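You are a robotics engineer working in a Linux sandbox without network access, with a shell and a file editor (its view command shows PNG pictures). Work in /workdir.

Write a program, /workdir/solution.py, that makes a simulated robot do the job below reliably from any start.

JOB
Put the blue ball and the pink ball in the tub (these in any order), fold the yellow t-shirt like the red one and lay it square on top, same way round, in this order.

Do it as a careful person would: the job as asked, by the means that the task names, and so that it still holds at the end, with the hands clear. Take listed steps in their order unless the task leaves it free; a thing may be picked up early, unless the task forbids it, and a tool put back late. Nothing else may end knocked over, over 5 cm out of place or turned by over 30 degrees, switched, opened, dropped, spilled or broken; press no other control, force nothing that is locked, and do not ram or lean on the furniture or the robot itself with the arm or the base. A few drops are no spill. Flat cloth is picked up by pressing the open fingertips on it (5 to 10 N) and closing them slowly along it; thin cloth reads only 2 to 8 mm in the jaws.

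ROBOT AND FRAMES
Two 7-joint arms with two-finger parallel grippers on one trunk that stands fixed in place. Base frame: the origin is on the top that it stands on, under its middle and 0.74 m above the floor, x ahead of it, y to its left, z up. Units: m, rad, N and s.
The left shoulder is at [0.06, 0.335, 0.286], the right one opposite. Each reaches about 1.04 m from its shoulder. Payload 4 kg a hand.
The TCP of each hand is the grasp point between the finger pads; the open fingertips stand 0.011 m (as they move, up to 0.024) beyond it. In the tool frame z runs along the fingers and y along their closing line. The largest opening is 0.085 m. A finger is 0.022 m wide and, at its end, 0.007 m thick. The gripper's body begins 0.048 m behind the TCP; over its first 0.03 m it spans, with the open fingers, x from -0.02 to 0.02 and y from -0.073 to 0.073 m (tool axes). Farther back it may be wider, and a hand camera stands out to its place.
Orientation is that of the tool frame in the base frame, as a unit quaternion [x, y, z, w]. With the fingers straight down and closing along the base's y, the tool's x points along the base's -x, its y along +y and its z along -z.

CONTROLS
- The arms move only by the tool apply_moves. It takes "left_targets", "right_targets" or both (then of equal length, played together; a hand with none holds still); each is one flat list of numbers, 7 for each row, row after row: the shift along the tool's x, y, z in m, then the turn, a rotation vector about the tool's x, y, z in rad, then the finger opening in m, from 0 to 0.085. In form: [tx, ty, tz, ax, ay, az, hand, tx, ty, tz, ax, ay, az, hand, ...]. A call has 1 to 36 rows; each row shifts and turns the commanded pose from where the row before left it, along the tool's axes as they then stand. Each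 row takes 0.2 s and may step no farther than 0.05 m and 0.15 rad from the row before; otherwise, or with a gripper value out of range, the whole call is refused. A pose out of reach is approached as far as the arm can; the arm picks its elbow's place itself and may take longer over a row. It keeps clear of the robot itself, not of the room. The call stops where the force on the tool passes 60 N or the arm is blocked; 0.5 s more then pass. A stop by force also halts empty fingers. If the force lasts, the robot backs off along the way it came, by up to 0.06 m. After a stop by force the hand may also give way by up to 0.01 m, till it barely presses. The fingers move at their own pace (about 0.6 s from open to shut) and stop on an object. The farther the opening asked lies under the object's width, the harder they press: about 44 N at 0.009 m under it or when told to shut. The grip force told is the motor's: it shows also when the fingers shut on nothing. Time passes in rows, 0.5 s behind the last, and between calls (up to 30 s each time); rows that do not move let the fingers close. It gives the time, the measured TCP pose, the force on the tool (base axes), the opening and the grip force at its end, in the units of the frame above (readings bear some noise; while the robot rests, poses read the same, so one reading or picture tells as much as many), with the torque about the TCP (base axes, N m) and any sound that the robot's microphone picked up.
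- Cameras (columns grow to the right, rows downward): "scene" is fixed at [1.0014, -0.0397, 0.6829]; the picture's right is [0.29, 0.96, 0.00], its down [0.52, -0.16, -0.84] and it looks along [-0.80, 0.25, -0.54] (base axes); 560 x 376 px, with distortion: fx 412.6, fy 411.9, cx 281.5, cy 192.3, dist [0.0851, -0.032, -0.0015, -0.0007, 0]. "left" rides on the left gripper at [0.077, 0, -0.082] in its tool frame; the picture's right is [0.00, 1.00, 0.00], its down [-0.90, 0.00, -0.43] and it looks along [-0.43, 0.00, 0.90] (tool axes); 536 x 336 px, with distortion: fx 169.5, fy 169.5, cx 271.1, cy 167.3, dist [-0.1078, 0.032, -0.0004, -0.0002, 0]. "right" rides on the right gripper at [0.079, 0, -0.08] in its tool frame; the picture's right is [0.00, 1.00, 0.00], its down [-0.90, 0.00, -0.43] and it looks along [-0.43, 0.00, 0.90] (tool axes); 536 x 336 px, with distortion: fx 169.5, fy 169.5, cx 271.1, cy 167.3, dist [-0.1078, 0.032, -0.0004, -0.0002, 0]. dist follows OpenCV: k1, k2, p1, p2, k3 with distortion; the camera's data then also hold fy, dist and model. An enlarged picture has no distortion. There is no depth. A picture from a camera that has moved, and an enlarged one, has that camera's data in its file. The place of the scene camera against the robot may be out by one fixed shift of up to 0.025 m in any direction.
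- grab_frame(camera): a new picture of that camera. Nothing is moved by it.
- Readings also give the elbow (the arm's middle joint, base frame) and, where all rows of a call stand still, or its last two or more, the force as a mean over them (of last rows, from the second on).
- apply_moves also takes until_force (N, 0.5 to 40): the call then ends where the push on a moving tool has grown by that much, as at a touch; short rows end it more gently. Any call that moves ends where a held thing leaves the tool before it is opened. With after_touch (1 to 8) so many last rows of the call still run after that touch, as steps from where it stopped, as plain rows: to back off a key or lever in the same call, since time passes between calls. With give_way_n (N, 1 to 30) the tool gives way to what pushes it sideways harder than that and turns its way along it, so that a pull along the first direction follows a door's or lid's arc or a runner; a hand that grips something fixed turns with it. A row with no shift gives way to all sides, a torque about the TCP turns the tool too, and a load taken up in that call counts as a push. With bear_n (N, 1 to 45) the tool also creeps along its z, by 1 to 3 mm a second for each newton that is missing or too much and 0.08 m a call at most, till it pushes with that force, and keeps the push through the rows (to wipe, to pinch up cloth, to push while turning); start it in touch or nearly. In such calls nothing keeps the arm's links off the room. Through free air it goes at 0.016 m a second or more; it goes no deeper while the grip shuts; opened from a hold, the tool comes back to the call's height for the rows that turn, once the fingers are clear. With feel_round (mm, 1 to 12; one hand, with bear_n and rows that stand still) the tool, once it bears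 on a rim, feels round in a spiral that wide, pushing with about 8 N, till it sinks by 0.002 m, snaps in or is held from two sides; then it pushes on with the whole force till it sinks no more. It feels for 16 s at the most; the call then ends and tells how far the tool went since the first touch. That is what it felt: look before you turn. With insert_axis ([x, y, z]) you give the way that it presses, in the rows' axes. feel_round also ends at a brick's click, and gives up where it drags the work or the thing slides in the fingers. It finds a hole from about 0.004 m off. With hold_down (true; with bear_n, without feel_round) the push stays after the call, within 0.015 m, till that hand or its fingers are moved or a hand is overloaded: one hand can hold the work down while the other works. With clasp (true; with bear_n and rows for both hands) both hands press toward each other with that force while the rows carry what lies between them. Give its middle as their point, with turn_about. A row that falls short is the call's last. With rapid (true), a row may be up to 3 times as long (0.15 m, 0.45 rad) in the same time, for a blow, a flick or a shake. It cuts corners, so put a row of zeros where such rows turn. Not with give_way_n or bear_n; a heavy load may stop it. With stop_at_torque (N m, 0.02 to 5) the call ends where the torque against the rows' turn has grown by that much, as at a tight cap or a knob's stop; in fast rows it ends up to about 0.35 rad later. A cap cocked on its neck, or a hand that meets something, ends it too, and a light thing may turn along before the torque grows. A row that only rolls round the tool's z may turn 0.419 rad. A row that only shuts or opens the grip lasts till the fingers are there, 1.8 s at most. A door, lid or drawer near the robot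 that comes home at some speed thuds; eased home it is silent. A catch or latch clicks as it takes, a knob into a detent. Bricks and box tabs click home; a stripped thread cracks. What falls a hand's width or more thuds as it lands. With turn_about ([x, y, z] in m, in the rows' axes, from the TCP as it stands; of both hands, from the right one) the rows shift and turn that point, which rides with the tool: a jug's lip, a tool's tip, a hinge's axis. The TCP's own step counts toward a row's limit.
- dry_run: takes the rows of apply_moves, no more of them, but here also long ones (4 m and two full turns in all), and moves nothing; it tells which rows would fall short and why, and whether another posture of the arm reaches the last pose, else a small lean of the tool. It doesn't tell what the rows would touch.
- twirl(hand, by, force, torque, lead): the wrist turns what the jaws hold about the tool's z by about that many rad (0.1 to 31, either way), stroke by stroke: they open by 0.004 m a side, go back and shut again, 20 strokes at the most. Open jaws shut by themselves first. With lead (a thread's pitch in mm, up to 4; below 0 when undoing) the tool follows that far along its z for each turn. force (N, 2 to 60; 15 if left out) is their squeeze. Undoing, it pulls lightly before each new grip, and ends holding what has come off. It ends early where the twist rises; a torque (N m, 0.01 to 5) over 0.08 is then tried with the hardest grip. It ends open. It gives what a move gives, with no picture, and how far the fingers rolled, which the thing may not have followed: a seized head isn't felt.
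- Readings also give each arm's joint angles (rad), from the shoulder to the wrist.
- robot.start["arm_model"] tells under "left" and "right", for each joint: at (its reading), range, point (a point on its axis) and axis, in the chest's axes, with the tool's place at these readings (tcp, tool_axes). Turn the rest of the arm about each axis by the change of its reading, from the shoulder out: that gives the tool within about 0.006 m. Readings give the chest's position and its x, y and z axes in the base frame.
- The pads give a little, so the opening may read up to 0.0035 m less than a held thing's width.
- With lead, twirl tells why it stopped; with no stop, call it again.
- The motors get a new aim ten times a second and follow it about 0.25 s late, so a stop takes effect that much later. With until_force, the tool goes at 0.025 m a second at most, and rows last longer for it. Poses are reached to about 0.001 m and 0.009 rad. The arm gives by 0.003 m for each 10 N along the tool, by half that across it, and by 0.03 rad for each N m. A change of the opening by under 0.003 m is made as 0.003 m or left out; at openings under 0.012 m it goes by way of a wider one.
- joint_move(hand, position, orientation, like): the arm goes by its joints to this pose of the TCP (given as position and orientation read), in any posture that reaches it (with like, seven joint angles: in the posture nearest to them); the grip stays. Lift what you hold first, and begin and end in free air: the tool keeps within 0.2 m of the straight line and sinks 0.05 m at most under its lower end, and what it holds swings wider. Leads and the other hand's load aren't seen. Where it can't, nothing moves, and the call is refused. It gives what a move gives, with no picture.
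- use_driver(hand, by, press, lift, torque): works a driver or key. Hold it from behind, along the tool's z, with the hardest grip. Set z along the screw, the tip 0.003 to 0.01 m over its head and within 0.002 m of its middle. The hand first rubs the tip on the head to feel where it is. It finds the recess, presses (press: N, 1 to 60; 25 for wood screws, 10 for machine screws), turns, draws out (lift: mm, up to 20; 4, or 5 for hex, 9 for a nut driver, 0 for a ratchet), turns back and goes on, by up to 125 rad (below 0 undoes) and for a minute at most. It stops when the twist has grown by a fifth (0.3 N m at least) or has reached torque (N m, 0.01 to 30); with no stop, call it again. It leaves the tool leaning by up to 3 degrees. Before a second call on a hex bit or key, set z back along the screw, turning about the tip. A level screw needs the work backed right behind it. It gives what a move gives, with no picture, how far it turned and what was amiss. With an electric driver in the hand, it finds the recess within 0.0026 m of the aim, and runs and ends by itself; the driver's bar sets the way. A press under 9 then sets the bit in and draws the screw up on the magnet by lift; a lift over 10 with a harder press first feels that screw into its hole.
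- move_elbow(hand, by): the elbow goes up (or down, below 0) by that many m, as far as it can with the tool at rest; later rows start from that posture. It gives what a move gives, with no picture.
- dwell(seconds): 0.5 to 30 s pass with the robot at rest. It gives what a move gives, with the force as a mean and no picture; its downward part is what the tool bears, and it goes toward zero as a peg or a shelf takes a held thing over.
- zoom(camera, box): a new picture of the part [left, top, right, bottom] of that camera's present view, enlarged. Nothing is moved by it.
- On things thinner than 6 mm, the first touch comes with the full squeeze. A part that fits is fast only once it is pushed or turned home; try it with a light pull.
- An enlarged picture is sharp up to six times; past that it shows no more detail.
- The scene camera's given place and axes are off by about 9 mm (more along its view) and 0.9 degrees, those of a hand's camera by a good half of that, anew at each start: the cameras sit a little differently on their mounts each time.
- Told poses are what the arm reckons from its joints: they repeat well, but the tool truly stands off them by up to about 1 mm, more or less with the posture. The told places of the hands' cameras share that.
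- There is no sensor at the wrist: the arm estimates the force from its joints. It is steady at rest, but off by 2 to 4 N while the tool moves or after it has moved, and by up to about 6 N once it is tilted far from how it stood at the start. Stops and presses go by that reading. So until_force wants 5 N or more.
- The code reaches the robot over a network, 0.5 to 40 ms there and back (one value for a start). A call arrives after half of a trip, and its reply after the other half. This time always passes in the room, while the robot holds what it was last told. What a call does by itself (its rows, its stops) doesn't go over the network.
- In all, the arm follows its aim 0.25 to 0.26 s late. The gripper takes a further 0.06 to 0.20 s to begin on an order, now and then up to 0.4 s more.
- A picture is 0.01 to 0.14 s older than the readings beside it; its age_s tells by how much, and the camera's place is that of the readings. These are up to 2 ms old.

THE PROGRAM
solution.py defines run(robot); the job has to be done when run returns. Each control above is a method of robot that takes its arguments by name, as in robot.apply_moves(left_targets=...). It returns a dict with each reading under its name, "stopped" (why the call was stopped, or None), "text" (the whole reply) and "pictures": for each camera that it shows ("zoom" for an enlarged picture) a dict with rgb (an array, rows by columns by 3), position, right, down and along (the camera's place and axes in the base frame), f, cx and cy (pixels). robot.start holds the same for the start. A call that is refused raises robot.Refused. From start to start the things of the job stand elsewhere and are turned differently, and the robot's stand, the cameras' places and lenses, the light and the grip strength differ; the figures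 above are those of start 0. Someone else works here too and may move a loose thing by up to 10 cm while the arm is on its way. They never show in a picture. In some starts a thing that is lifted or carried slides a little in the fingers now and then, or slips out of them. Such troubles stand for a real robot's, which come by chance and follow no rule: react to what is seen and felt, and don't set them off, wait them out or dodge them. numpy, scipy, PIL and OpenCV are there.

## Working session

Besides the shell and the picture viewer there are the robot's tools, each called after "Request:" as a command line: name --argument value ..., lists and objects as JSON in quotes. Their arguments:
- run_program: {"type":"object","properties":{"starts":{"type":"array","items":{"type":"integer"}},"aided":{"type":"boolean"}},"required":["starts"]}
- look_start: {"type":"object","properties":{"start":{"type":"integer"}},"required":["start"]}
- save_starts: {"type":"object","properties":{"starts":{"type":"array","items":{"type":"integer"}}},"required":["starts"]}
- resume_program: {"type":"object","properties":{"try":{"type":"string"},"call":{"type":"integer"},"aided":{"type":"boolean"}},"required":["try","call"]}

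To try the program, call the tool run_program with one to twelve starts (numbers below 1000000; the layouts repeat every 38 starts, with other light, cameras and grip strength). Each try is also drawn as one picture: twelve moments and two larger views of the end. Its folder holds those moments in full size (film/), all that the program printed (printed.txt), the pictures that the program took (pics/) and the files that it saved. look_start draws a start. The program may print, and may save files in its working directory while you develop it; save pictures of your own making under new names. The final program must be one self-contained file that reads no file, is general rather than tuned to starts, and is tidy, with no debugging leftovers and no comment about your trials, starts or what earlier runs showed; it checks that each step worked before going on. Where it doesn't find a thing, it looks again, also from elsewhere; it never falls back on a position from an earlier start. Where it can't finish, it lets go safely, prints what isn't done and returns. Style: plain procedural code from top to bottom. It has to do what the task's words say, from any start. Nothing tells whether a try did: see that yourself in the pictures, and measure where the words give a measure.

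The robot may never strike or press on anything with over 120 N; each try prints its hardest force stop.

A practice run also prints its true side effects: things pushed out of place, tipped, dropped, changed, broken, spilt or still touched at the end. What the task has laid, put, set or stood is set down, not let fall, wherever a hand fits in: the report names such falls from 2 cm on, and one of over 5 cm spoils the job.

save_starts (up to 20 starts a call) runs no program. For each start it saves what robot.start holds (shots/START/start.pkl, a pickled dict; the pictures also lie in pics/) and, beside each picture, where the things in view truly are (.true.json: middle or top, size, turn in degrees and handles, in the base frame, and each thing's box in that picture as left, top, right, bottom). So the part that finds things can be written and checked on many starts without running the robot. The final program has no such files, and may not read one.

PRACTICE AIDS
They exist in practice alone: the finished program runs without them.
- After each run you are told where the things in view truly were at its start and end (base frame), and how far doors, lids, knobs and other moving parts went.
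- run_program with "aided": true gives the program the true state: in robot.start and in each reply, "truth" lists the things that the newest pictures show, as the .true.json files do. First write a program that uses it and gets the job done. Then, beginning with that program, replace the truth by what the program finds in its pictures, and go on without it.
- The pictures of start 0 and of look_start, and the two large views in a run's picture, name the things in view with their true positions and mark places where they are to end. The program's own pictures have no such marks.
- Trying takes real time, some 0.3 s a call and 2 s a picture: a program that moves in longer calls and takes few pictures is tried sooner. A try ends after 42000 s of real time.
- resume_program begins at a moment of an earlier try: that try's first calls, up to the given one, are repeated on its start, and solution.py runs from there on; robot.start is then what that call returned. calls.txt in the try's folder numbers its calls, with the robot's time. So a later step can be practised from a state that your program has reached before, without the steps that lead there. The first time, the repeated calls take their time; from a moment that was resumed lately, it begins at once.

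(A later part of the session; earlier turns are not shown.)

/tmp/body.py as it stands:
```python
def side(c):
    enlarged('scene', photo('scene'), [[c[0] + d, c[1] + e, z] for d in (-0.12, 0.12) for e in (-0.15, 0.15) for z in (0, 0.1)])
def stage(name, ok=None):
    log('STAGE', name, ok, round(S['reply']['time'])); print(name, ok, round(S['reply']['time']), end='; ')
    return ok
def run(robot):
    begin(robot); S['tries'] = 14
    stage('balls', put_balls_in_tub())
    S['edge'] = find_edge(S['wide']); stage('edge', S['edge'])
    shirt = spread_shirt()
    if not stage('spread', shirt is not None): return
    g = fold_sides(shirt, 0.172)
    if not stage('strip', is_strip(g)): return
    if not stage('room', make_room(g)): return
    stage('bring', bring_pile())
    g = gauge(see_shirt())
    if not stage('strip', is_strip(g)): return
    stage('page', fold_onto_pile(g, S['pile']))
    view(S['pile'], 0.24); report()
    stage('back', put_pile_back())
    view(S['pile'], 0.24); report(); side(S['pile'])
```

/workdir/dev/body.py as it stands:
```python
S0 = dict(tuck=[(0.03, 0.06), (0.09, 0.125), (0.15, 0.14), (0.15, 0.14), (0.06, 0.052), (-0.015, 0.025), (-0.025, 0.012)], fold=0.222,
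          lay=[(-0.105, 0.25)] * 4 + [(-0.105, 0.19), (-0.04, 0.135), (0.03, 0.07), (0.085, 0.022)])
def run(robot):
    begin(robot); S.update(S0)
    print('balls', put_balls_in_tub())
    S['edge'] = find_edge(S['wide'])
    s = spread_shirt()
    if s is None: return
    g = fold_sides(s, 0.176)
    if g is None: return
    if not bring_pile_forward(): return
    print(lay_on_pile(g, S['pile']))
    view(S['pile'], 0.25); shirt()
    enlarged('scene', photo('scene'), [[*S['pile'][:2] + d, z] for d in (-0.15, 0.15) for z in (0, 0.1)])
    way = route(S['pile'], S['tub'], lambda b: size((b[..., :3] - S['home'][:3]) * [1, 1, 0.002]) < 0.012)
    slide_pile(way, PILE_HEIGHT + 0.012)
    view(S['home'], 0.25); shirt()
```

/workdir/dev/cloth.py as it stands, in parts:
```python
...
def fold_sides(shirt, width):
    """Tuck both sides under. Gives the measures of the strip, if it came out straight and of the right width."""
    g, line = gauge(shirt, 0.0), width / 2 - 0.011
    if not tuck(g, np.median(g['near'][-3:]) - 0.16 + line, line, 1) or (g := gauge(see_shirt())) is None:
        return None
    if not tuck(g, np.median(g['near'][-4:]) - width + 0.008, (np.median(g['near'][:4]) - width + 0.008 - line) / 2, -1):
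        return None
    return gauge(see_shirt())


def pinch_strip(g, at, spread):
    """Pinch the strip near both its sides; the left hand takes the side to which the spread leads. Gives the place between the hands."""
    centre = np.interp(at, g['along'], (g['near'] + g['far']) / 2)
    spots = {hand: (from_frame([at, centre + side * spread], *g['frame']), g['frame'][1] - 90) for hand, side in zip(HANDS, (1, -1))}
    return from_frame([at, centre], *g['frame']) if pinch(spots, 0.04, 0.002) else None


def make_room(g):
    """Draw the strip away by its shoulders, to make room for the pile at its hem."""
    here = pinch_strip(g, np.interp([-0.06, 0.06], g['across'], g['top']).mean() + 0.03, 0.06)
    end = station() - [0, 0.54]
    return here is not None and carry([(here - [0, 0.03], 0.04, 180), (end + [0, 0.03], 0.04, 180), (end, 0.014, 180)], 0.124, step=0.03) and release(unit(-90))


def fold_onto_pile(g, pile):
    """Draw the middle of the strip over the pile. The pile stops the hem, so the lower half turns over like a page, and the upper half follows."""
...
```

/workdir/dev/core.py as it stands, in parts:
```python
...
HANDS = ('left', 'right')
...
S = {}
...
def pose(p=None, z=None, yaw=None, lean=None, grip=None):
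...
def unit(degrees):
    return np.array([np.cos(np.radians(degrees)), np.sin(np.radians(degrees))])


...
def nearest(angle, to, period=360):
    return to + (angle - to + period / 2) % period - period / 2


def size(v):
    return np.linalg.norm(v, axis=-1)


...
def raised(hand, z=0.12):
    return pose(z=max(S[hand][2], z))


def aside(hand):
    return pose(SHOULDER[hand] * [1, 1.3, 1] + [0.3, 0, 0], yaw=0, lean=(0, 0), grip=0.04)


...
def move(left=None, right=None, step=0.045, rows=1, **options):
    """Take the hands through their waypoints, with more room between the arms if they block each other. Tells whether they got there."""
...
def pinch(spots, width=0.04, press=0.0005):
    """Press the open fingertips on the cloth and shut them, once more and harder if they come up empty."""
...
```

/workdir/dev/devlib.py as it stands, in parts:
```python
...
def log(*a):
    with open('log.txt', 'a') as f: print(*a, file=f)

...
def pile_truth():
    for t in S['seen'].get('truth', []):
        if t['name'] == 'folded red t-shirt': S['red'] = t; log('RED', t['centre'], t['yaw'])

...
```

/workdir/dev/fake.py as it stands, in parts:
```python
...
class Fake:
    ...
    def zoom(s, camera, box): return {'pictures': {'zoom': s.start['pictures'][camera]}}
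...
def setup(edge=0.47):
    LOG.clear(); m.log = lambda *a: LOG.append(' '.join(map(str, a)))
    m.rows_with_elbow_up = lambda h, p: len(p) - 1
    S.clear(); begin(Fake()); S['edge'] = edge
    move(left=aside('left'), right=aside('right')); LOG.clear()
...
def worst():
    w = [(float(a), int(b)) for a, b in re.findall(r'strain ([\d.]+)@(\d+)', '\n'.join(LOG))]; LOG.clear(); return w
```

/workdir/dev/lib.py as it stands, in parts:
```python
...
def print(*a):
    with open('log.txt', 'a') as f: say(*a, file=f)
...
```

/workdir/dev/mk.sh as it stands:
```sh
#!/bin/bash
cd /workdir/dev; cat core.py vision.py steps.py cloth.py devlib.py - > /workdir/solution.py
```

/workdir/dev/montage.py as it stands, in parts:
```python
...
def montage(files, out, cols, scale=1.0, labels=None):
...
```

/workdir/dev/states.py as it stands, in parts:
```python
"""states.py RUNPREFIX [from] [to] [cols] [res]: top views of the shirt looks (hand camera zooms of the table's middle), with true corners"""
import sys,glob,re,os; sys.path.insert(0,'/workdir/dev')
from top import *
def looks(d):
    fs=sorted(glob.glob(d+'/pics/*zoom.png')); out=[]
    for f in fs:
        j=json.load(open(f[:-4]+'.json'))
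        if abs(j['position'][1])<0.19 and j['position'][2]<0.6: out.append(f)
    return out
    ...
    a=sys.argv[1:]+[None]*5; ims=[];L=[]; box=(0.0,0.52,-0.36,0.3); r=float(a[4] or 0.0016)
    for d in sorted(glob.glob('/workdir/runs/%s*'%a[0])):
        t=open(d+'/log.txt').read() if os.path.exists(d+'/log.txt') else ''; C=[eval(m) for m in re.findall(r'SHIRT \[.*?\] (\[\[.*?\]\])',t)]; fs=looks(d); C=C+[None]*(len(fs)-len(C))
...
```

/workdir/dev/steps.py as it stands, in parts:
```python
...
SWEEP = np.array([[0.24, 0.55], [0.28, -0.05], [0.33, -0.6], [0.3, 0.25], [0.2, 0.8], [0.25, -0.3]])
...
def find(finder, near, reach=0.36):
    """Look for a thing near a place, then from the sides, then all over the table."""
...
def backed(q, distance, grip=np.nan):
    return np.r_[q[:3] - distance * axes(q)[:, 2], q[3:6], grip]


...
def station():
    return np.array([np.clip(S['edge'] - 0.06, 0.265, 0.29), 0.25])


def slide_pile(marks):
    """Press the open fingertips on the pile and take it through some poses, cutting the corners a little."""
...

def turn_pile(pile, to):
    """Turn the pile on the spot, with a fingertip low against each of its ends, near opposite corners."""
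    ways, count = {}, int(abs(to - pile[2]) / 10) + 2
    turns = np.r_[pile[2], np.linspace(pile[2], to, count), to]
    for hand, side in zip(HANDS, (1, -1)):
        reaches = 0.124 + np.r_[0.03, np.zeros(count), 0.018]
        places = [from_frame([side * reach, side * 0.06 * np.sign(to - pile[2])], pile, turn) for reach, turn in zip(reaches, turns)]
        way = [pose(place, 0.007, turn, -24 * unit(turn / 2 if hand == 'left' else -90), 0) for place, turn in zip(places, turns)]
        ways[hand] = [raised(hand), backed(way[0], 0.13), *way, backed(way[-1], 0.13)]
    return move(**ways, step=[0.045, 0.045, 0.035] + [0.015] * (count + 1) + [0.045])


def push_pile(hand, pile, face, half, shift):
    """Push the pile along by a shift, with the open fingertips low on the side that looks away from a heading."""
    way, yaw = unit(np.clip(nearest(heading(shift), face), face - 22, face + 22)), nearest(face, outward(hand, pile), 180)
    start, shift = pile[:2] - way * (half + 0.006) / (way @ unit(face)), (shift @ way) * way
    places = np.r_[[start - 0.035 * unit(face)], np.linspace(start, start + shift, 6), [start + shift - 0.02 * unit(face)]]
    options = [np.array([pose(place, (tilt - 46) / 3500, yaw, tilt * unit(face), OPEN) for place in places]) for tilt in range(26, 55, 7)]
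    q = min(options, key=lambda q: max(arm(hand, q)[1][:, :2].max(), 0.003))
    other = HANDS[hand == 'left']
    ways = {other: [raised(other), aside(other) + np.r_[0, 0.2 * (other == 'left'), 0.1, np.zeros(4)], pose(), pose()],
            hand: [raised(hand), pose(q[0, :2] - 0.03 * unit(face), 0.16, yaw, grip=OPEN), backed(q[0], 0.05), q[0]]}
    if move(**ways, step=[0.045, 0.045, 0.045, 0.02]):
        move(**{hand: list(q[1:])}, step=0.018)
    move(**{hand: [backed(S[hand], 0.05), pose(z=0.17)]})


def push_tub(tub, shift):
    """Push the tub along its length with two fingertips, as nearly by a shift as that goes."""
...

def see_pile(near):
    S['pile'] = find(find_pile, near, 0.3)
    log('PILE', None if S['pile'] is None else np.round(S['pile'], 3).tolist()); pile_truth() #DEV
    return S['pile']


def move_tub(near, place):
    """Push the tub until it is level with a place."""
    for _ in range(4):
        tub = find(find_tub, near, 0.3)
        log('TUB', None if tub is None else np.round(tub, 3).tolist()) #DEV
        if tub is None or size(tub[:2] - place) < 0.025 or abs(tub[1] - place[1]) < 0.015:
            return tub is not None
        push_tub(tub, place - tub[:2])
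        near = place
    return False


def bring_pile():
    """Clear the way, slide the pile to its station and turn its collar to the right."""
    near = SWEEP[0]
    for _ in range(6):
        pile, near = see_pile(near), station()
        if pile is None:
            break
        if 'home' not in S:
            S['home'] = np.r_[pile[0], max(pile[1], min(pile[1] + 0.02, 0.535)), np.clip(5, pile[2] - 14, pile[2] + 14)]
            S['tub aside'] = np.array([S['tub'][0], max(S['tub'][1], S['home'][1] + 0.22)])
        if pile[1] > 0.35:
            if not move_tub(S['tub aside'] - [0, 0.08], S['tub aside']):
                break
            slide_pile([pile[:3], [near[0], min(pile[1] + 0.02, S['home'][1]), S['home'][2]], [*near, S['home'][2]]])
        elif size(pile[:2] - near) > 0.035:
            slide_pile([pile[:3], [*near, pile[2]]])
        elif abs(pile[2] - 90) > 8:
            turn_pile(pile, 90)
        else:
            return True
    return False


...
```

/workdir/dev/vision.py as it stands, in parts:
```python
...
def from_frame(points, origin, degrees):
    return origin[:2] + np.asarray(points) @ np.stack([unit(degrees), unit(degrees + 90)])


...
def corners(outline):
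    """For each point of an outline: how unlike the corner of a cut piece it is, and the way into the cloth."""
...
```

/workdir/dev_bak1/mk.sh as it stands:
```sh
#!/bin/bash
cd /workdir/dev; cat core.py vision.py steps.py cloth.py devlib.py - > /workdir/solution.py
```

View /workdir/view/a.png

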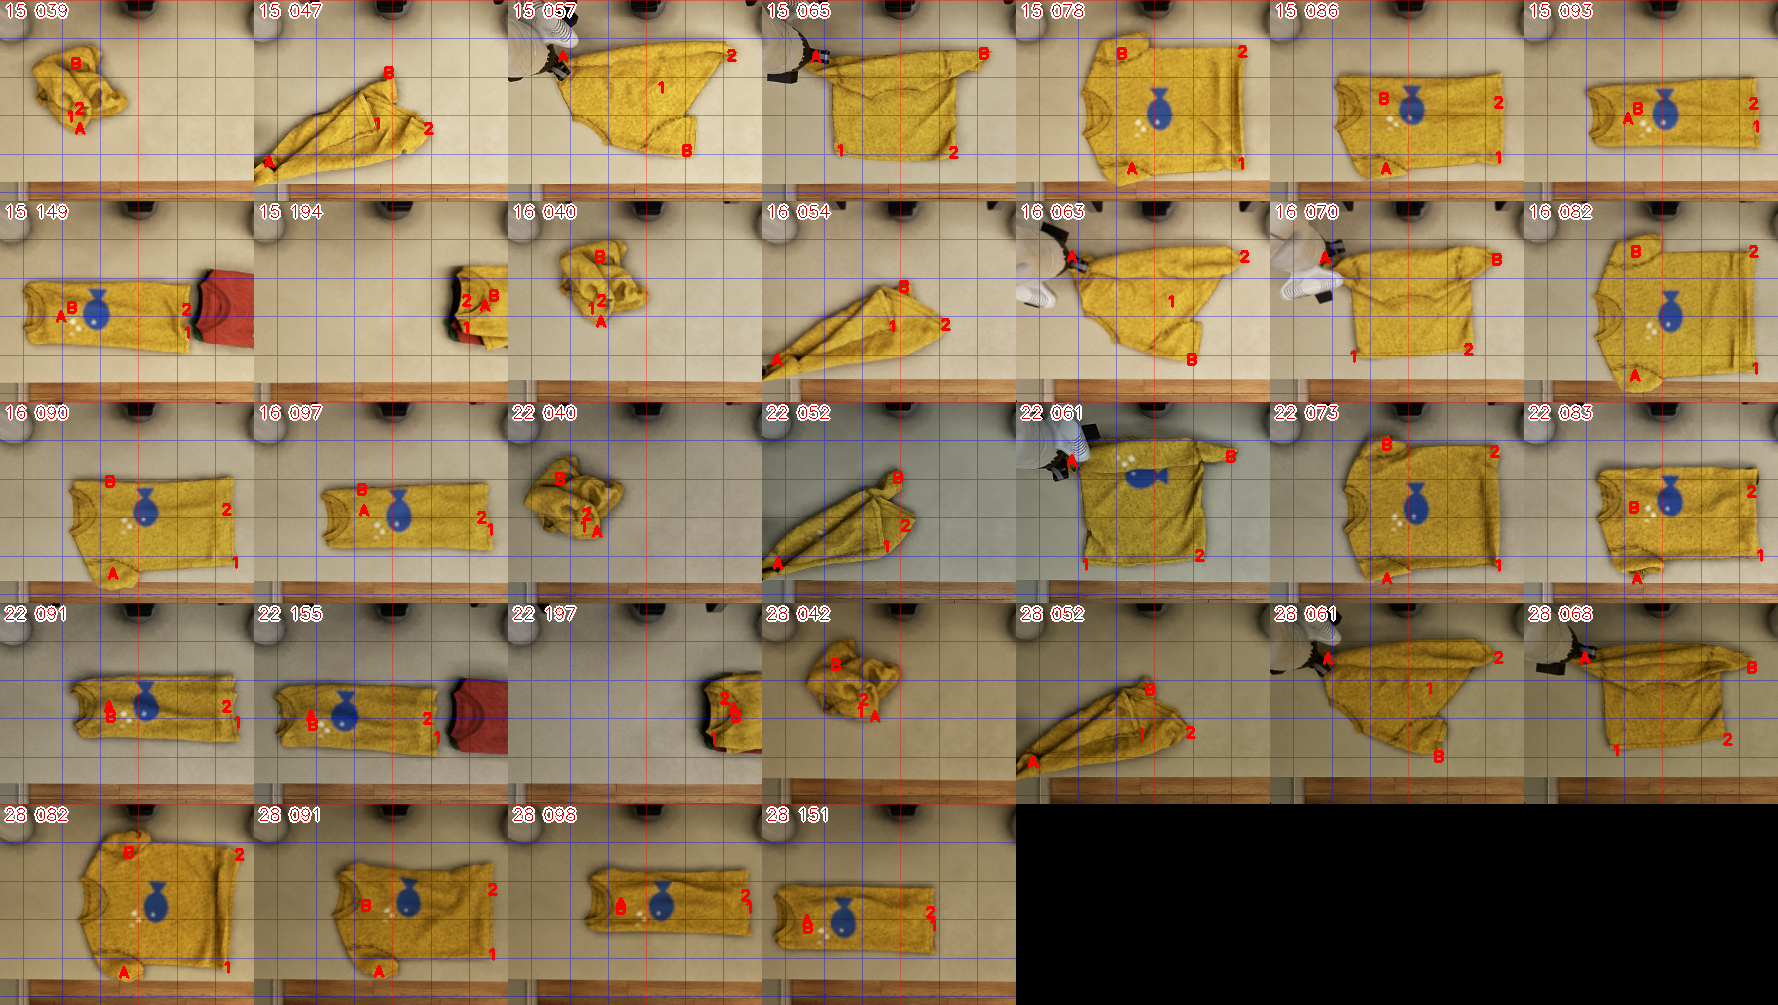

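```bash
cd /workdir; for k in 15 22; do echo == $k; awk '/STAGE bring/{p=1} /STAGE page/{p=0} p' runs/041_start$k/log.txt | cut -c1-200; done; echo; head -20 runs/037_start25/log.txt | cut -c1-200; cat > /tmp/s.py <<'E'
import sys,glob,re,os; sys.path.insert(0,'/workdir/dev')
from states import *
ims=[];L=[]
for a in sys.argv[2:]:
    run,rng=a.split(':'); lo,hi=map(int,rng.split('-')); d=glob.glob('/workdir/runs/%s'%run.replace('_','_start'))[0]
    for f in sorted(glob.glob(d+'/pics/*zoom.png')):
        if lo<=int(os.path.basename(f)[:3])<=hi:
            im=cv2.imread(f); s=min(260/im.shape[0],400/im.shape[1]); im=cv2.resize(im,None,fx=s,fy=s,interpolation=cv2.INTER_AREA)
            o=np.zeros((260,400,3),np.uint8); o[:im.shape[0],:im.shape[1]]=im[:260,:400]; ims.append(o); L.append(run+' '+os.path.basename(f)[:3])
montage(ims,'/workdir/view/a.png',int(sys.argv[1]),1,L)
E
cp /tmp/s.py dev/zs.py; python dev/zs.py 4 041_22:92-150 041_28:99-140
```

```text
== 15
STAGE bring True 292
[t=295.9 n=10 real 3s strain 0.000@0] 
     L [0.336, 0.402, 0.3] yaw 0 lean [1.0, 0.0] err [-0.0, 1.0, -1.0] w=0.048 F=[0.1, 0.1, 1.8] q7=-14 elb [-0.0, 0.0, -0.0] j [-0.1, -0.1, 0.2]
     R [0.235, -0.079, 0.351] yaw 0 lean [6.0, 0.0] err [1.0, -0.0, 0.0] w=0.0768 F=[0.9, 1.3, -1.6] q7=-35 elb [-0.1, 0.09, -0.02] j [-0.6, -0.3, -1.2]
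   JOINT right [1.05, -0.06, 0.0, 1.7, 0.09, 1.45, -1.06] [0.92, -0.059, -0.115, 1.702, 0.073, 1.445, -1.044] None
   ELBOW right 0.14 0.17 -> [0.01 0.02] 5.5 s [-0.6 -0.3 -1.2]
[t=302.7 n=3 real 4s strain 0.000@0] 
     L [0.36, 0.436, 0.286] yaw 0 lean [0.0, 0.0] err [-1.0, 1.0, -0.0] w=0.04 F=[-1.4, -1.7, 1.9] q7=-21 elb [-0.0, -0.0, -0.0] j [-0.1, 0.0, 0.2]
     R [0.208, 0.0, 0.366] yaw 0 lean [8.0, 0.0] err [-0.0, 0.0, 0.0] w=0.0851 F=[1.5, 3.6, -1.7] q7=-74 elb [0.01, -0.0, -0.0] j [1.0, 0.1, -0.2]
SHIRT [0.295, -0.099, 0.008] [[0.341, 0.127, 0.003], [0.283, 0.126, 0.002], [0.277, -0.175, 0.004], [0.301, -0.201, 0.017]] neck [0.278, -0.292, 0.002] open 0.47 top 0.029
GAUGE [ 0.286 -0.11 ] 90 print 0.0043 hem 238 238 232 240 240 240 0 | top 16 182 186 178 186 188 0 | near 74 74 74 74 74 70 | far 80 84 88 92 96 102 |
STAGE strip True 303
[t=308.0 n=21 real 17s strain 0.000@36] 
     L [0.356, -0.078, 0.004] yaw 0 lean [-25.0, -0.0] err [2.0, -1.0, 4.0] w=0.0048 F=[0.6, -0.2, 11.5] q7=40 elb [0.03, 0.03, 0.0] j [0.7, 1.0, -0.2]
     R [0.232, -0.078, 0.002] yaw -15 lean [14.0, -4.0] err [0.0, 1.0, 4.0] w=0.0045 F=[1.3, 1.7, 8.1] q7=-128 elb [-0.03, 0.01, 0.0] j [1.4, 0.6, 0.2]
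[t=314.0 n=35 real 88s strain 0.135@24] 
     L [0.36, 0.325, 0.086] yaw -7 lean [-44.0, -9.0] err [-5.0, -42.0, 76.0] w=0.0045 F=[-1.5, -1.5, 2.1] q7=15 elb [-0.04, -0.08, 0.04] j [0.2, 0.7, -0.1]
     R [0.232, 0.339, 0.086] yaw -22 lean [55.0, -14.0] err [-5.0, -44.0, 77.0] w=0.0038 F=[3.2, 0.4, -2.4] q7=-122 elb [0.06, -0.11, 0.3] j [1.6, 0.8, 0.1]
    ['left hand out of reach, approached as far as the arm can: row 24 (row 24: the arm would meet the other arm; short by 0.002 m and 0.052 rad)', 'right hand out of reach, approached as far as the a
   SHORT
[t=319.9 n=20 real 74s strain 0.112@24] stopped in row 12 (left hand): the arm was blocked (arm near the other arm); the commanded pose is now the measured one
     L [0.357, 0.3, 0.142] yaw -7 lean [-51.0, 34.0] err [-1.0, -16.0, 19.0] w=0.0038 F=[-1.2, -1.1, 1.4] q7=28 elb [-0.03, 0.13, 0.06] j [-0.0, 0.8, -0.5]
     R [0.23, 0.315, 0.142] yaw -22 lean [29.0, -11.0] err [-2.0, -14.0, 19.0] w=0.0038 F=[0.3, 0.9, -1.5] q7=-116 elb [0.04, -0.11, 0.17] j [1.4, 0.8, -0.0]
    ['left hand out of reach, approached as far as the arm can: row 12 (row 12: the arm would meet the other arm; short by 0.002 m and 0.07 rad)', 'right hand out of reach, approached as far as the ar
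   SHORT
== 22
STAGE bring True 299
[t=302.9 n=13 real 4s strain 0.000@0] 
     L [0.36, 0.436, 0.286] yaw 0 lean [0.0, 0.0] err [2.0, 2.0, -5.0] w=0.04 F=[1.1, -0.3, -0.3] q7=-23 elb [0.01, -0.01, -0.0] j [0.5, 0.0, 0.9]
     R [0.202, 0.0, 0.366] yaw 0 lean [8.0, 0.0] err [1.0, -1.0, -0.0] w=0.0852 F=[0.7, 1.1, 0.9] q7=-78 elb [0.03, -0.01, -0.0] j [0.7, 0.1, -0.6]
SHIRT [0.3, -0.109, 0.01] [[0.349, 0.117, 0.002], [0.301, 0.091, 0.008], [0.315, -0.209, 0.001], [0.292, -0.211, 0.01]] neck [0.291, -0.293, 0.002] open 0.47 top 0.035
GAUGE [ 0.285 -0.125] 89 print 0.0043 hem 240 244 233 231 236 238 0 | top 160 174 167 171 184 164 0 | near 69 72 73 74 73 70 | far 89 88 91 92 99 106 |
STAGE strip True 303
[t=308.5 n=21 real 15s strain 0.000@36] 
     L [0.357, -0.088, 0.004] yaw -1 lean [-25.0, 0.0] err [3.0, -1.0, 2.0] w=0.0032 F=[1.6, -0.8, 8.2] q7=23 elb [-0.04, -0.04, -0.01] j [0.9, 1.1, 0.4]
     R [0.233, -0.086, 0.002] yaw -16 lean [14.0, -4.0] err [1.0, 0.0, 2.0] w=0.004 F=[1.1, 1.7, 12.6] q7=-154 elb [0.02, -0.01, 0.0] j [1.2, 0.6, -0.1]
[t=314.3 n=36 real 81s strain 0.111@24] 
     L [0.357, 0.337, 0.062] yaw -5 lean [-26.0, -17.0] err [0.0, -33.0, 82.0] w=0.0032 F=[0.0, 0.4, 2.0] q7=-19 elb [-0.02, -0.15, 0.01] j [0.4, 0.7, 0.5]
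     R [0.229, 0.347, 0.062] yaw -20 lean [9.0, 26.0] err [-2.0, -35.0, 85.0] w=0.0036 F=[0.6, 1.7, 0.3] q7=-131 elb [-0.01, -0.01, 0.02] j [1.4, 0.8, -0.2]
    ['left hand out of reach, approached as far as the arm can: row 23 (row 23: the arm would meet the other arm; short by 0.005 m and 0.07 rad)', 'right hand out of reach, approached as far as the ar
   SHORT
[t=319.4 n=36 real 82s strain 0.118@24] 
     L [0.356, 0.33, 0.086] yaw -5 lean [-31.0, -24.0] err [-2.0, -23.0, 52.0] w=0.0032 F=[0.2, 0.2, -0.8] q7=-16 elb [0.01, -0.14, -0.0] j [0.2, 0.8, 0.3]
     R [0.229, 0.341, 0.086] yaw -20 lean [0.0, 37.0] err [-2.0, -22.0, 53.0] w=0.0036 F=[0.4, 2.3, 0.8] q7=-122 elb [-0.03, 0.01, 0.0] j [1.4, 0.8, -0.2]
    ['right hand out of reach, approached as far as the arm can: row 11 (row 11: the arm would meet the other arm; short by 0.002 m and 0.087 rad)']
   SHORT

[t=254.5 n=3 real -0s strain 0.000@0] 
     R [0.202, 0.0, 0.366] yaw 0 lean [8.0, 0.0] err [0.0, 0.0, 0.0] w=0.0851 F=[-1.1, 1.4, -0.3] q7=-76 elb [0.02, -0.0, -0.0]
SHIRT [0.288, -0.149, 0.009] [[0.296, 0.075, 0.002], [0.244, 0.072, 0.003], [0.244, -0.198, 0.008], [0.291, -0.248, 0.001]] neck [0.304, -0.342, 0.002] open 0.49 top 0.031
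GAUGE [ 0.295 -0.158] 92 print 0.0044 hem 0 238 239 235 232 232 232 | top 0 180 181 178 183 184 169 | near 101 91 89 91 93 91 | far 79 79 79 79 79 79 |
[t=260.5 n=22 real 21s strain 0.000@36] 
     L [0.35, -0.124, 0.004] yaw 17 lean [-29.0, -9.0] err [0.0, -2.0, 5.0] w=0.0035 F=[-1.4, -0.4, 4.6] q7=44 elb [0.0, -0.0, 0.0]
     R [0.226, -0.128, 0.002] yaw -43 lean [-11.0, 10.0] err [1.0, 1.0, 4.0] w=0.0028 F=[1.5, 2.8, 11.7] q7=-50 elb [0.03, -0.05, -0.0]
[t=266.5 n=25 real 96s strain 0.000@36] 
     L [0.364, 0.347, 0.062] yaw 15 lean [-8.0, -9.0] err [-1.0, -1.0, 1.0] w=0.0035 F=[-3.1, -1.7, 1.4] q7=-16 elb [0.01, -0.04, -0.0]
     R [0.236, 0.347, 0.062] yaw -45 lean [-3.0, 15.0] err [-0.0, 1.0, 1.0] w=0.0024 F=[2.1, 2.7, 1.3] q7=-107 elb [-0.01, 0.01, 0.0]
[t=268.8 n=6 real 34s strain 0.000@36] 
     L [0.364, 0.382, 0.152] yaw 15 lean [-7.0, -10.0] err [0.0, -0.0, 1.0] w=0.0248 F=[-1.1, -1.6, 0.6] q7=-15 elb [0.01, -0.03, -0.0]
     R [0.236, 0.382, 0.152] yaw -45 lean [-5.0, 18.0] err [-0.0, 1.0, 0.0] w=0.0252 F=[-1.6, 1.4, -0.6] q7=-109 elb [-0.01, 0.0, 0.0]
[t=274.4 n=21 real 5s strain 0.000@36] 
     L [0.237, 0.259, 0.366] yaw 0 lean [8.0, 0.0] err [0.0, -0.0, 2.0] w=0.0851 F=[0.2, -0.6, 0.3] q7=22 elb [-0.01, -0.03, -0.0]
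     R [0.36, -0.436, 0.286] yaw 0 lean [0.0, 0.0] err [-0.0, 1.0, 0.0] w=0.0413 F=[0.1, 1.1, 2.5] q7=21 elb [0.0, 0.01, -0.0]
RED [0.301, 0.256, 0.031] 180.0
SHIRT [0.3, 0.279, 0.055] [[0.367, 0.205, 0.046], [0.257, 0.206, 0.049], [0.251, 0.281, 0.053], [0.297, 0.231, 0.045]] neck [0.296, 0.156, 0.043] open 0.3 top 0.081
REL box [[129, -78], [121, 84], [-84, 93], [-103, -83]] top 0.081
REL centre [23, 1, 55] corners [[-51, -66, 46], [-50, 44, 49], [25, 50, 53], [-25, 4, 45]] neck [-100, 5, 43]
```

View /workdir/view/a.png

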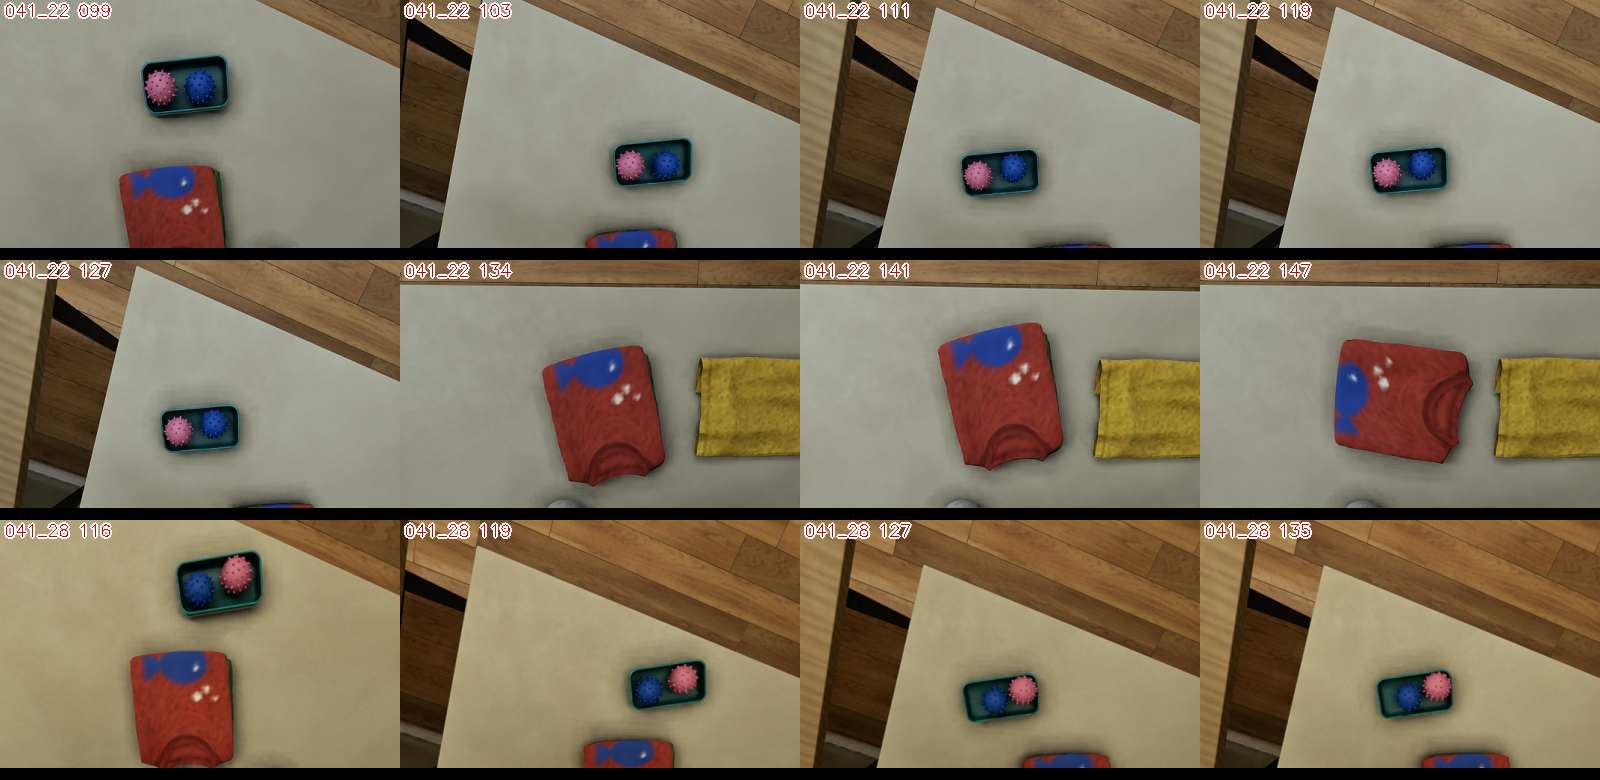

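```bash
cd /workdir/dev; python - <<'E'
s=open('cloth.py').read()
a=s.index('def pinch_strip'); b=s.index('def make_room')
s=s[:a]+'''def pinch_strip(g, at, spread):
    """Pinch the strip near both its sides; the left hand takes the side to which the spread leads. Gives the place between the hands."""
    centre = np.interp(at, g['along'], (g['near'] + g['far']) / 2)
    spots = {hand: (from_frame([at, centre + side * spread], *g['frame']), g['frame'][1] - 90 + side * (S.get('ny', 50) if side * spread > 0 else 15))
             for hand, side in zip(HANDS, (1, -1))}
    return from_frame([at, centre], *g['frame']) if pinch(spots, 0.04, 0.002) else None


'''+s[b:]
s=s.replace("width / 2 - 0.011","width / 2 - 0.006")
open('cloth.py','w').write(s)
s=open('steps.py').read()
s=s.replace("0.265, 0.29), 0.25])","0.265, 0.29), S.get('sy', 0.22)])")
open('steps.py','w').write(s)
E
./mk.sh < /tmp/body.py; cat > /tmp/p.py <<'E'
import sys,time; sys.path.insert(0,'/workdir/dev')
from fake import *
def G(x,y,h):
    return {'frame':(np.array([x,y]),h),'across':np.linspace(-.09,.09,13),'top':np.full(13,-.185),'hem':np.full(13,.235),'along':np.linspace(-.11,.2,12),'near':np.full(12,.085),'far':np.full(12,-.085)}
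for sy in (0.25,0.22,0.19):
  for ny in (45,60):
    out=[]
    for edge,x,h,ph in ((0.47,0.26,90,90),(0.47,0.28,93,85),(0.47,0.25,87,95),(0.32,0.23,90,90),(0.32,0.23,90,85)):
        setup(edge); S['sy']=sy; S['ny']=ny; st=station()
        make_room(G(x,0.02,h)); a=max(worst()); ya=[round(S[k][3]) for k in HANDS]
        move(left=aside('left'), right=aside('right')); worst()
        fold_onto_pile(G(st[0],sy-0.38,90),np.r_[st,ph]); b=max(worst())
        out.append(f"{a}{ya} {b}{[round(S[k][3]) for k in HANDS]} |")
    print(sy,ny,*out,flush=True)
E
python /tmp/p.py
```

```text
0.25 45 (0.0, 37)[60, -15] (0.0, 36)[30, -45] | (0.0, 32)[60, -15] (0.059, 30)[25, -50] | (0.0, 37)[60, -15] (0.0, 36)[35, -40] | (0.0, 37)[58, -15] (0.0, 36)[30, -45] | (0.0, 37)[58, -15] (0.0, 36)[25, -50] |
0.25 60 (0.0, 37)[60, -15] (0.001, 18)[30, -59] | (0.0, 32)[60, -15] (0.001, 18)[25, -59] | (0.0, 37)[60, -15] (0.001, 18)[35, -55] | (0.0, 37)[58, -15] (0.001, 28)[15, -57] | (0.0, 37)[58, -15] (0.001, 28)[10, -57] |
0.22 45 (0.0, 37)[59, -15] (0.0, 36)[30, -45] | (0.0, 32)[59, -15] (0.0, 36)[25, -50] | (0.0, 37)[59, -15] (0.0, 36)[35, -40] | (0.0, 37)[57, -15] (0.0, 36)[15, -45] | (0.0, 37)[57, -15] (0.001, 36)[10, -50] |
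0.22 60 (0.0, 37)[59, -15] (0.0, 30)[30, -59] | (0.0, 32)[59, -15] (0.0, 30)[25, -60] | (0.0, 37)[59, -15] (0.0, 30)[35, -55] | (0.0, 37)[57, -15] (0.0, 36)[15, -45] | (0.0, 37)[57, -15] (0.001, 36)[10, -50] |
0.19 45 (0.0, 37)[59, -15] (0.0, 36)[30, -45] | (0.0, 32)[59, -15] (0.001, 36)[25, -50] | (0.0, 37)[59, -15] (0.0, 36)[35, -40] | (0.0, 37)[57, -15] (0.006, 10)[15, -45] | (0.0, 37)[57, -15] (0.006, 10)[10, -50] |
0.19 60 (0.0, 37)[59, -15] (0.0, 36)[30, -45] | (0.0, 32)[59, -15] (0.001, 36)[25, -50] | (0.0, 37)[59, -15] (0.0, 36)[35, -40] | (0.0, 37)[57, -15] (0.006, 10)[15, -45] | (0.0, 37)[57, -15] (0.006, 10)[10, -50] |
```

```bash
cd /workdir/dev; python - <<'E'
s=open('cloth.py').read()
s=s.replace("S.get('ny', 50)","55")
open('cloth.py','w').write(s)
s=open('steps.py').read()
s=s.replace("S.get('sy', 0.22)","0.21")
a=s.index('def turn_pile'); b=s.index('def push_pile')
s=s[:a]+'''def turn_pile(pile, to):
    """Turn the pile on the spot, with a fingertip low against each of its ends, near opposite corners. It lags a little behind them."""
    ways, count, sense = {}, int(abs(to - pile[2]) / 10) + 2, np.sign(to - pile[2])
    turns = np.r_[pile[2], np.linspace(pile[2], to + 7 * sense, count), to + 7 * sense]
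    for hand, side in zip(HANDS, (1, -1)):
        reaches = 0.124 + np.r_[0.03, np.zeros(count), 0.018]
        places = [from_frame([side * reach, side * 0.06 * sense], pile, turn) for reach, turn in zip(reaches, turns)]
        way = [pose(place, 0.007, turn, -24 * unit(turn / 2 if hand == 'left' else -90), 0) for place, turn in zip(places, turns)]
        ways[hand] = [raised(hand), backed(way[0], 0.13), *way, backed(way[-1], 0.13)]
    return move(**ways, step=[0.045, 0.045, 0.035] + [0.015] * (count + 1) + [0.045])


'''+s[b:]
a=s.index('def see_pile')
s=s[:a]+'''def see_pile(near):
    """Find the pile, and look again from right above it if it was elsewhere than thought."""
    S['pile'] = find(find_pile, near, 0.34)
    if S['pile'] is not None and size(S['pile'][:2] - near[:2]) > 0.05:
        S['pile'] = find(find_pile, S['pile'], 0.34)
    log('PILE', None if S['pile'] is None else np.round(S['pile'], 3).tolist()); pile_truth() #DEV
    return S['pile']


def move_tub(place):
    """Push the tub until it is level with a place."""
    for _ in range(4):
        tub = find(find_tub, S['tub'], 0.3)
        log('TUB', None if tub is None else np.round(tub, 3).tolist()) #DEV
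        if tub is None:
            break
        S['tub'], shift = tub, place - tub[:2]
        if abs(shift @ unit(tub[2])) < 0.015:
            return True
        push_tub(tub, shift)
        S['tub'] = place
    return False


def bring_pile():
    """Clear the way, slide the pile to its station and turn its collar to the right."""
    near = S.get('home', SWEEP[0] - [0.1, 0])
    for _ in range(7):
        pile, near = see_pile(near), station()
        if pile is None:
            break
        if 'home' not in S:
            S['home'] = np.r_[pile[0], max(pile[1], min(pile[1] + 0.02, 0.535)), np.clip(5, pile[2] - 14, pile[2] + 14)]
            S['tub home'] = find(find_tub, S['tub'], 0.3)
            if S['tub home'] is None:
                break
        if pile[1] > 0.35:
            tub = S['tub home']
            way = unit(np.clip(90, nearest(tub[2], 90, 180) - 10, nearest(tub[2], 90, 180) + 10))
            if not move_tub(tub[:2] + way * max(S['home'][1] + 0.22 - tub[1], 0) / way[1]):
                break
            slide_pile([pile[:3], [near[0] + 0.01, min(pile[1] + 0.02, S['home'][1]), S['home'][2]], [near[0] + 0.015, near[1], S['home'][2]]])
        elif size(pile[:2] - near) > (0.022 if pile[2] < 60 else 0.035):
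            slide_pile([pile[:3], [*near, pile[2]]])
        elif abs(pile[2] - 90) > 7:
            turn_pile(pile, 90)
        else:
            return True
    return False


def put_pile_back():
    """Turn the pile back and push it home, first past the arm's foot and then in beside it. Then push the tub back too."""
    home, near = S['home'], station()
    corner = np.array([near[0], min(home[1], 0.63)])
    for _ in range(8):
        pile = see_pile(near)
        if pile is None:
            break
        shift, near = home[:2] - pile[:2], pile[:2]
        if pile[2] > 32 and pile[1] < 0.35:
            turn_pile(pile, 17)
        elif pile[1] < corner[1] - 0.025 and pile[0] > 0.22:
            near = corner
            push_pile('right', pile, home[2] + 90, 0.095, near - pile[:2])
        elif shift[0] < -0.015:
            near = home
            push_pile('left', pile, home[2] + 180, 0.11, shift)
        else:
            return move_tub(S['tub home'][:2]) and size(shift) < 0.04
    return False
'''
s=s.replace("start - 0.035 * unit(face)]","start - 0.045 * unit(face)]")
open('steps.py','w').write(s)
E
./mk.sh < /tmp/body.py; cd ..; for k in 15 16 22 28; do grep -E 'STAGE' runs/041_start$k/log.txt | tr '\n' ' '; echo; done; grep -E ' (20[4-8]|19[2-6]|21[4-8])\.' runs/041_start{15,22,28}/calls.txt
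```

```text
STAGE balls True 48 STAGE edge 0.48200000000000004 48 STAGE spread True 154 STAGE strip True 189 STAGE room True 206 STAGE bring True 292 STAGE strip True 303 STAGE page False 322 STAGE back True 547 
STAGE balls True 55 STAGE edge 0.464 55 STAGE spread True 162 STAGE strip False 196 
STAGE balls True 57 STAGE edge 0.47000000000000003 57 STAGE spread True 139 STAGE strip True 178 STAGE room True 194 STAGE bring True 299 STAGE strip True 303 STAGE page False 322 STAGE back True 482 
STAGE balls True 56 STAGE edge 0.46 56 STAGE spread True 160 STAGE strip True 197 STAGE room True 216 STAGE bring False 293 STAGE strip True 297 STAGE page False 320 STAGE back True 368 
runs/041_start15/calls.txt:74 205.7 s apply_moves
runs/041_start15/calls.txt:75 208.8 s joint_move
runs/041_start15/calls.txt:77 215.1 s joint_move
runs/041_start15/calls.txt:78 216.2 s apply_moves
runs/041_start15/calls.txt:79 218.8 s joint_move
runs/041_start22/calls.txt:71 192.0 s apply_moves
runs/041_start22/calls.txt:72 194.0 s apply_moves
runs/041_start22/calls.txt:77 204.9 s apply_moves
runs/041_start22/calls.txt:78 204.9 s grab_frame
runs/041_start22/calls.txt:79 205.0 s zoom
runs/041_start22/calls.txt:82 215.8 s apply_moves
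runs/041_start22/calls.txt:83 217.2 s apply_moves
runs/041_start28/calls.txt:73 193.1 s apply_moves
runs/041_start28/calls.txt:78 205.4 s move_elbow
runs/041_start28/calls.txt:79 208.4 s apply_moves
runs/041_start28/calls.txt:82 214.0 s move_elbow
runs/041_start28/calls.txt:83 215.7 s apply_moves
runs/041_start28/calls.txt:84 217.6 s move_elbow
```

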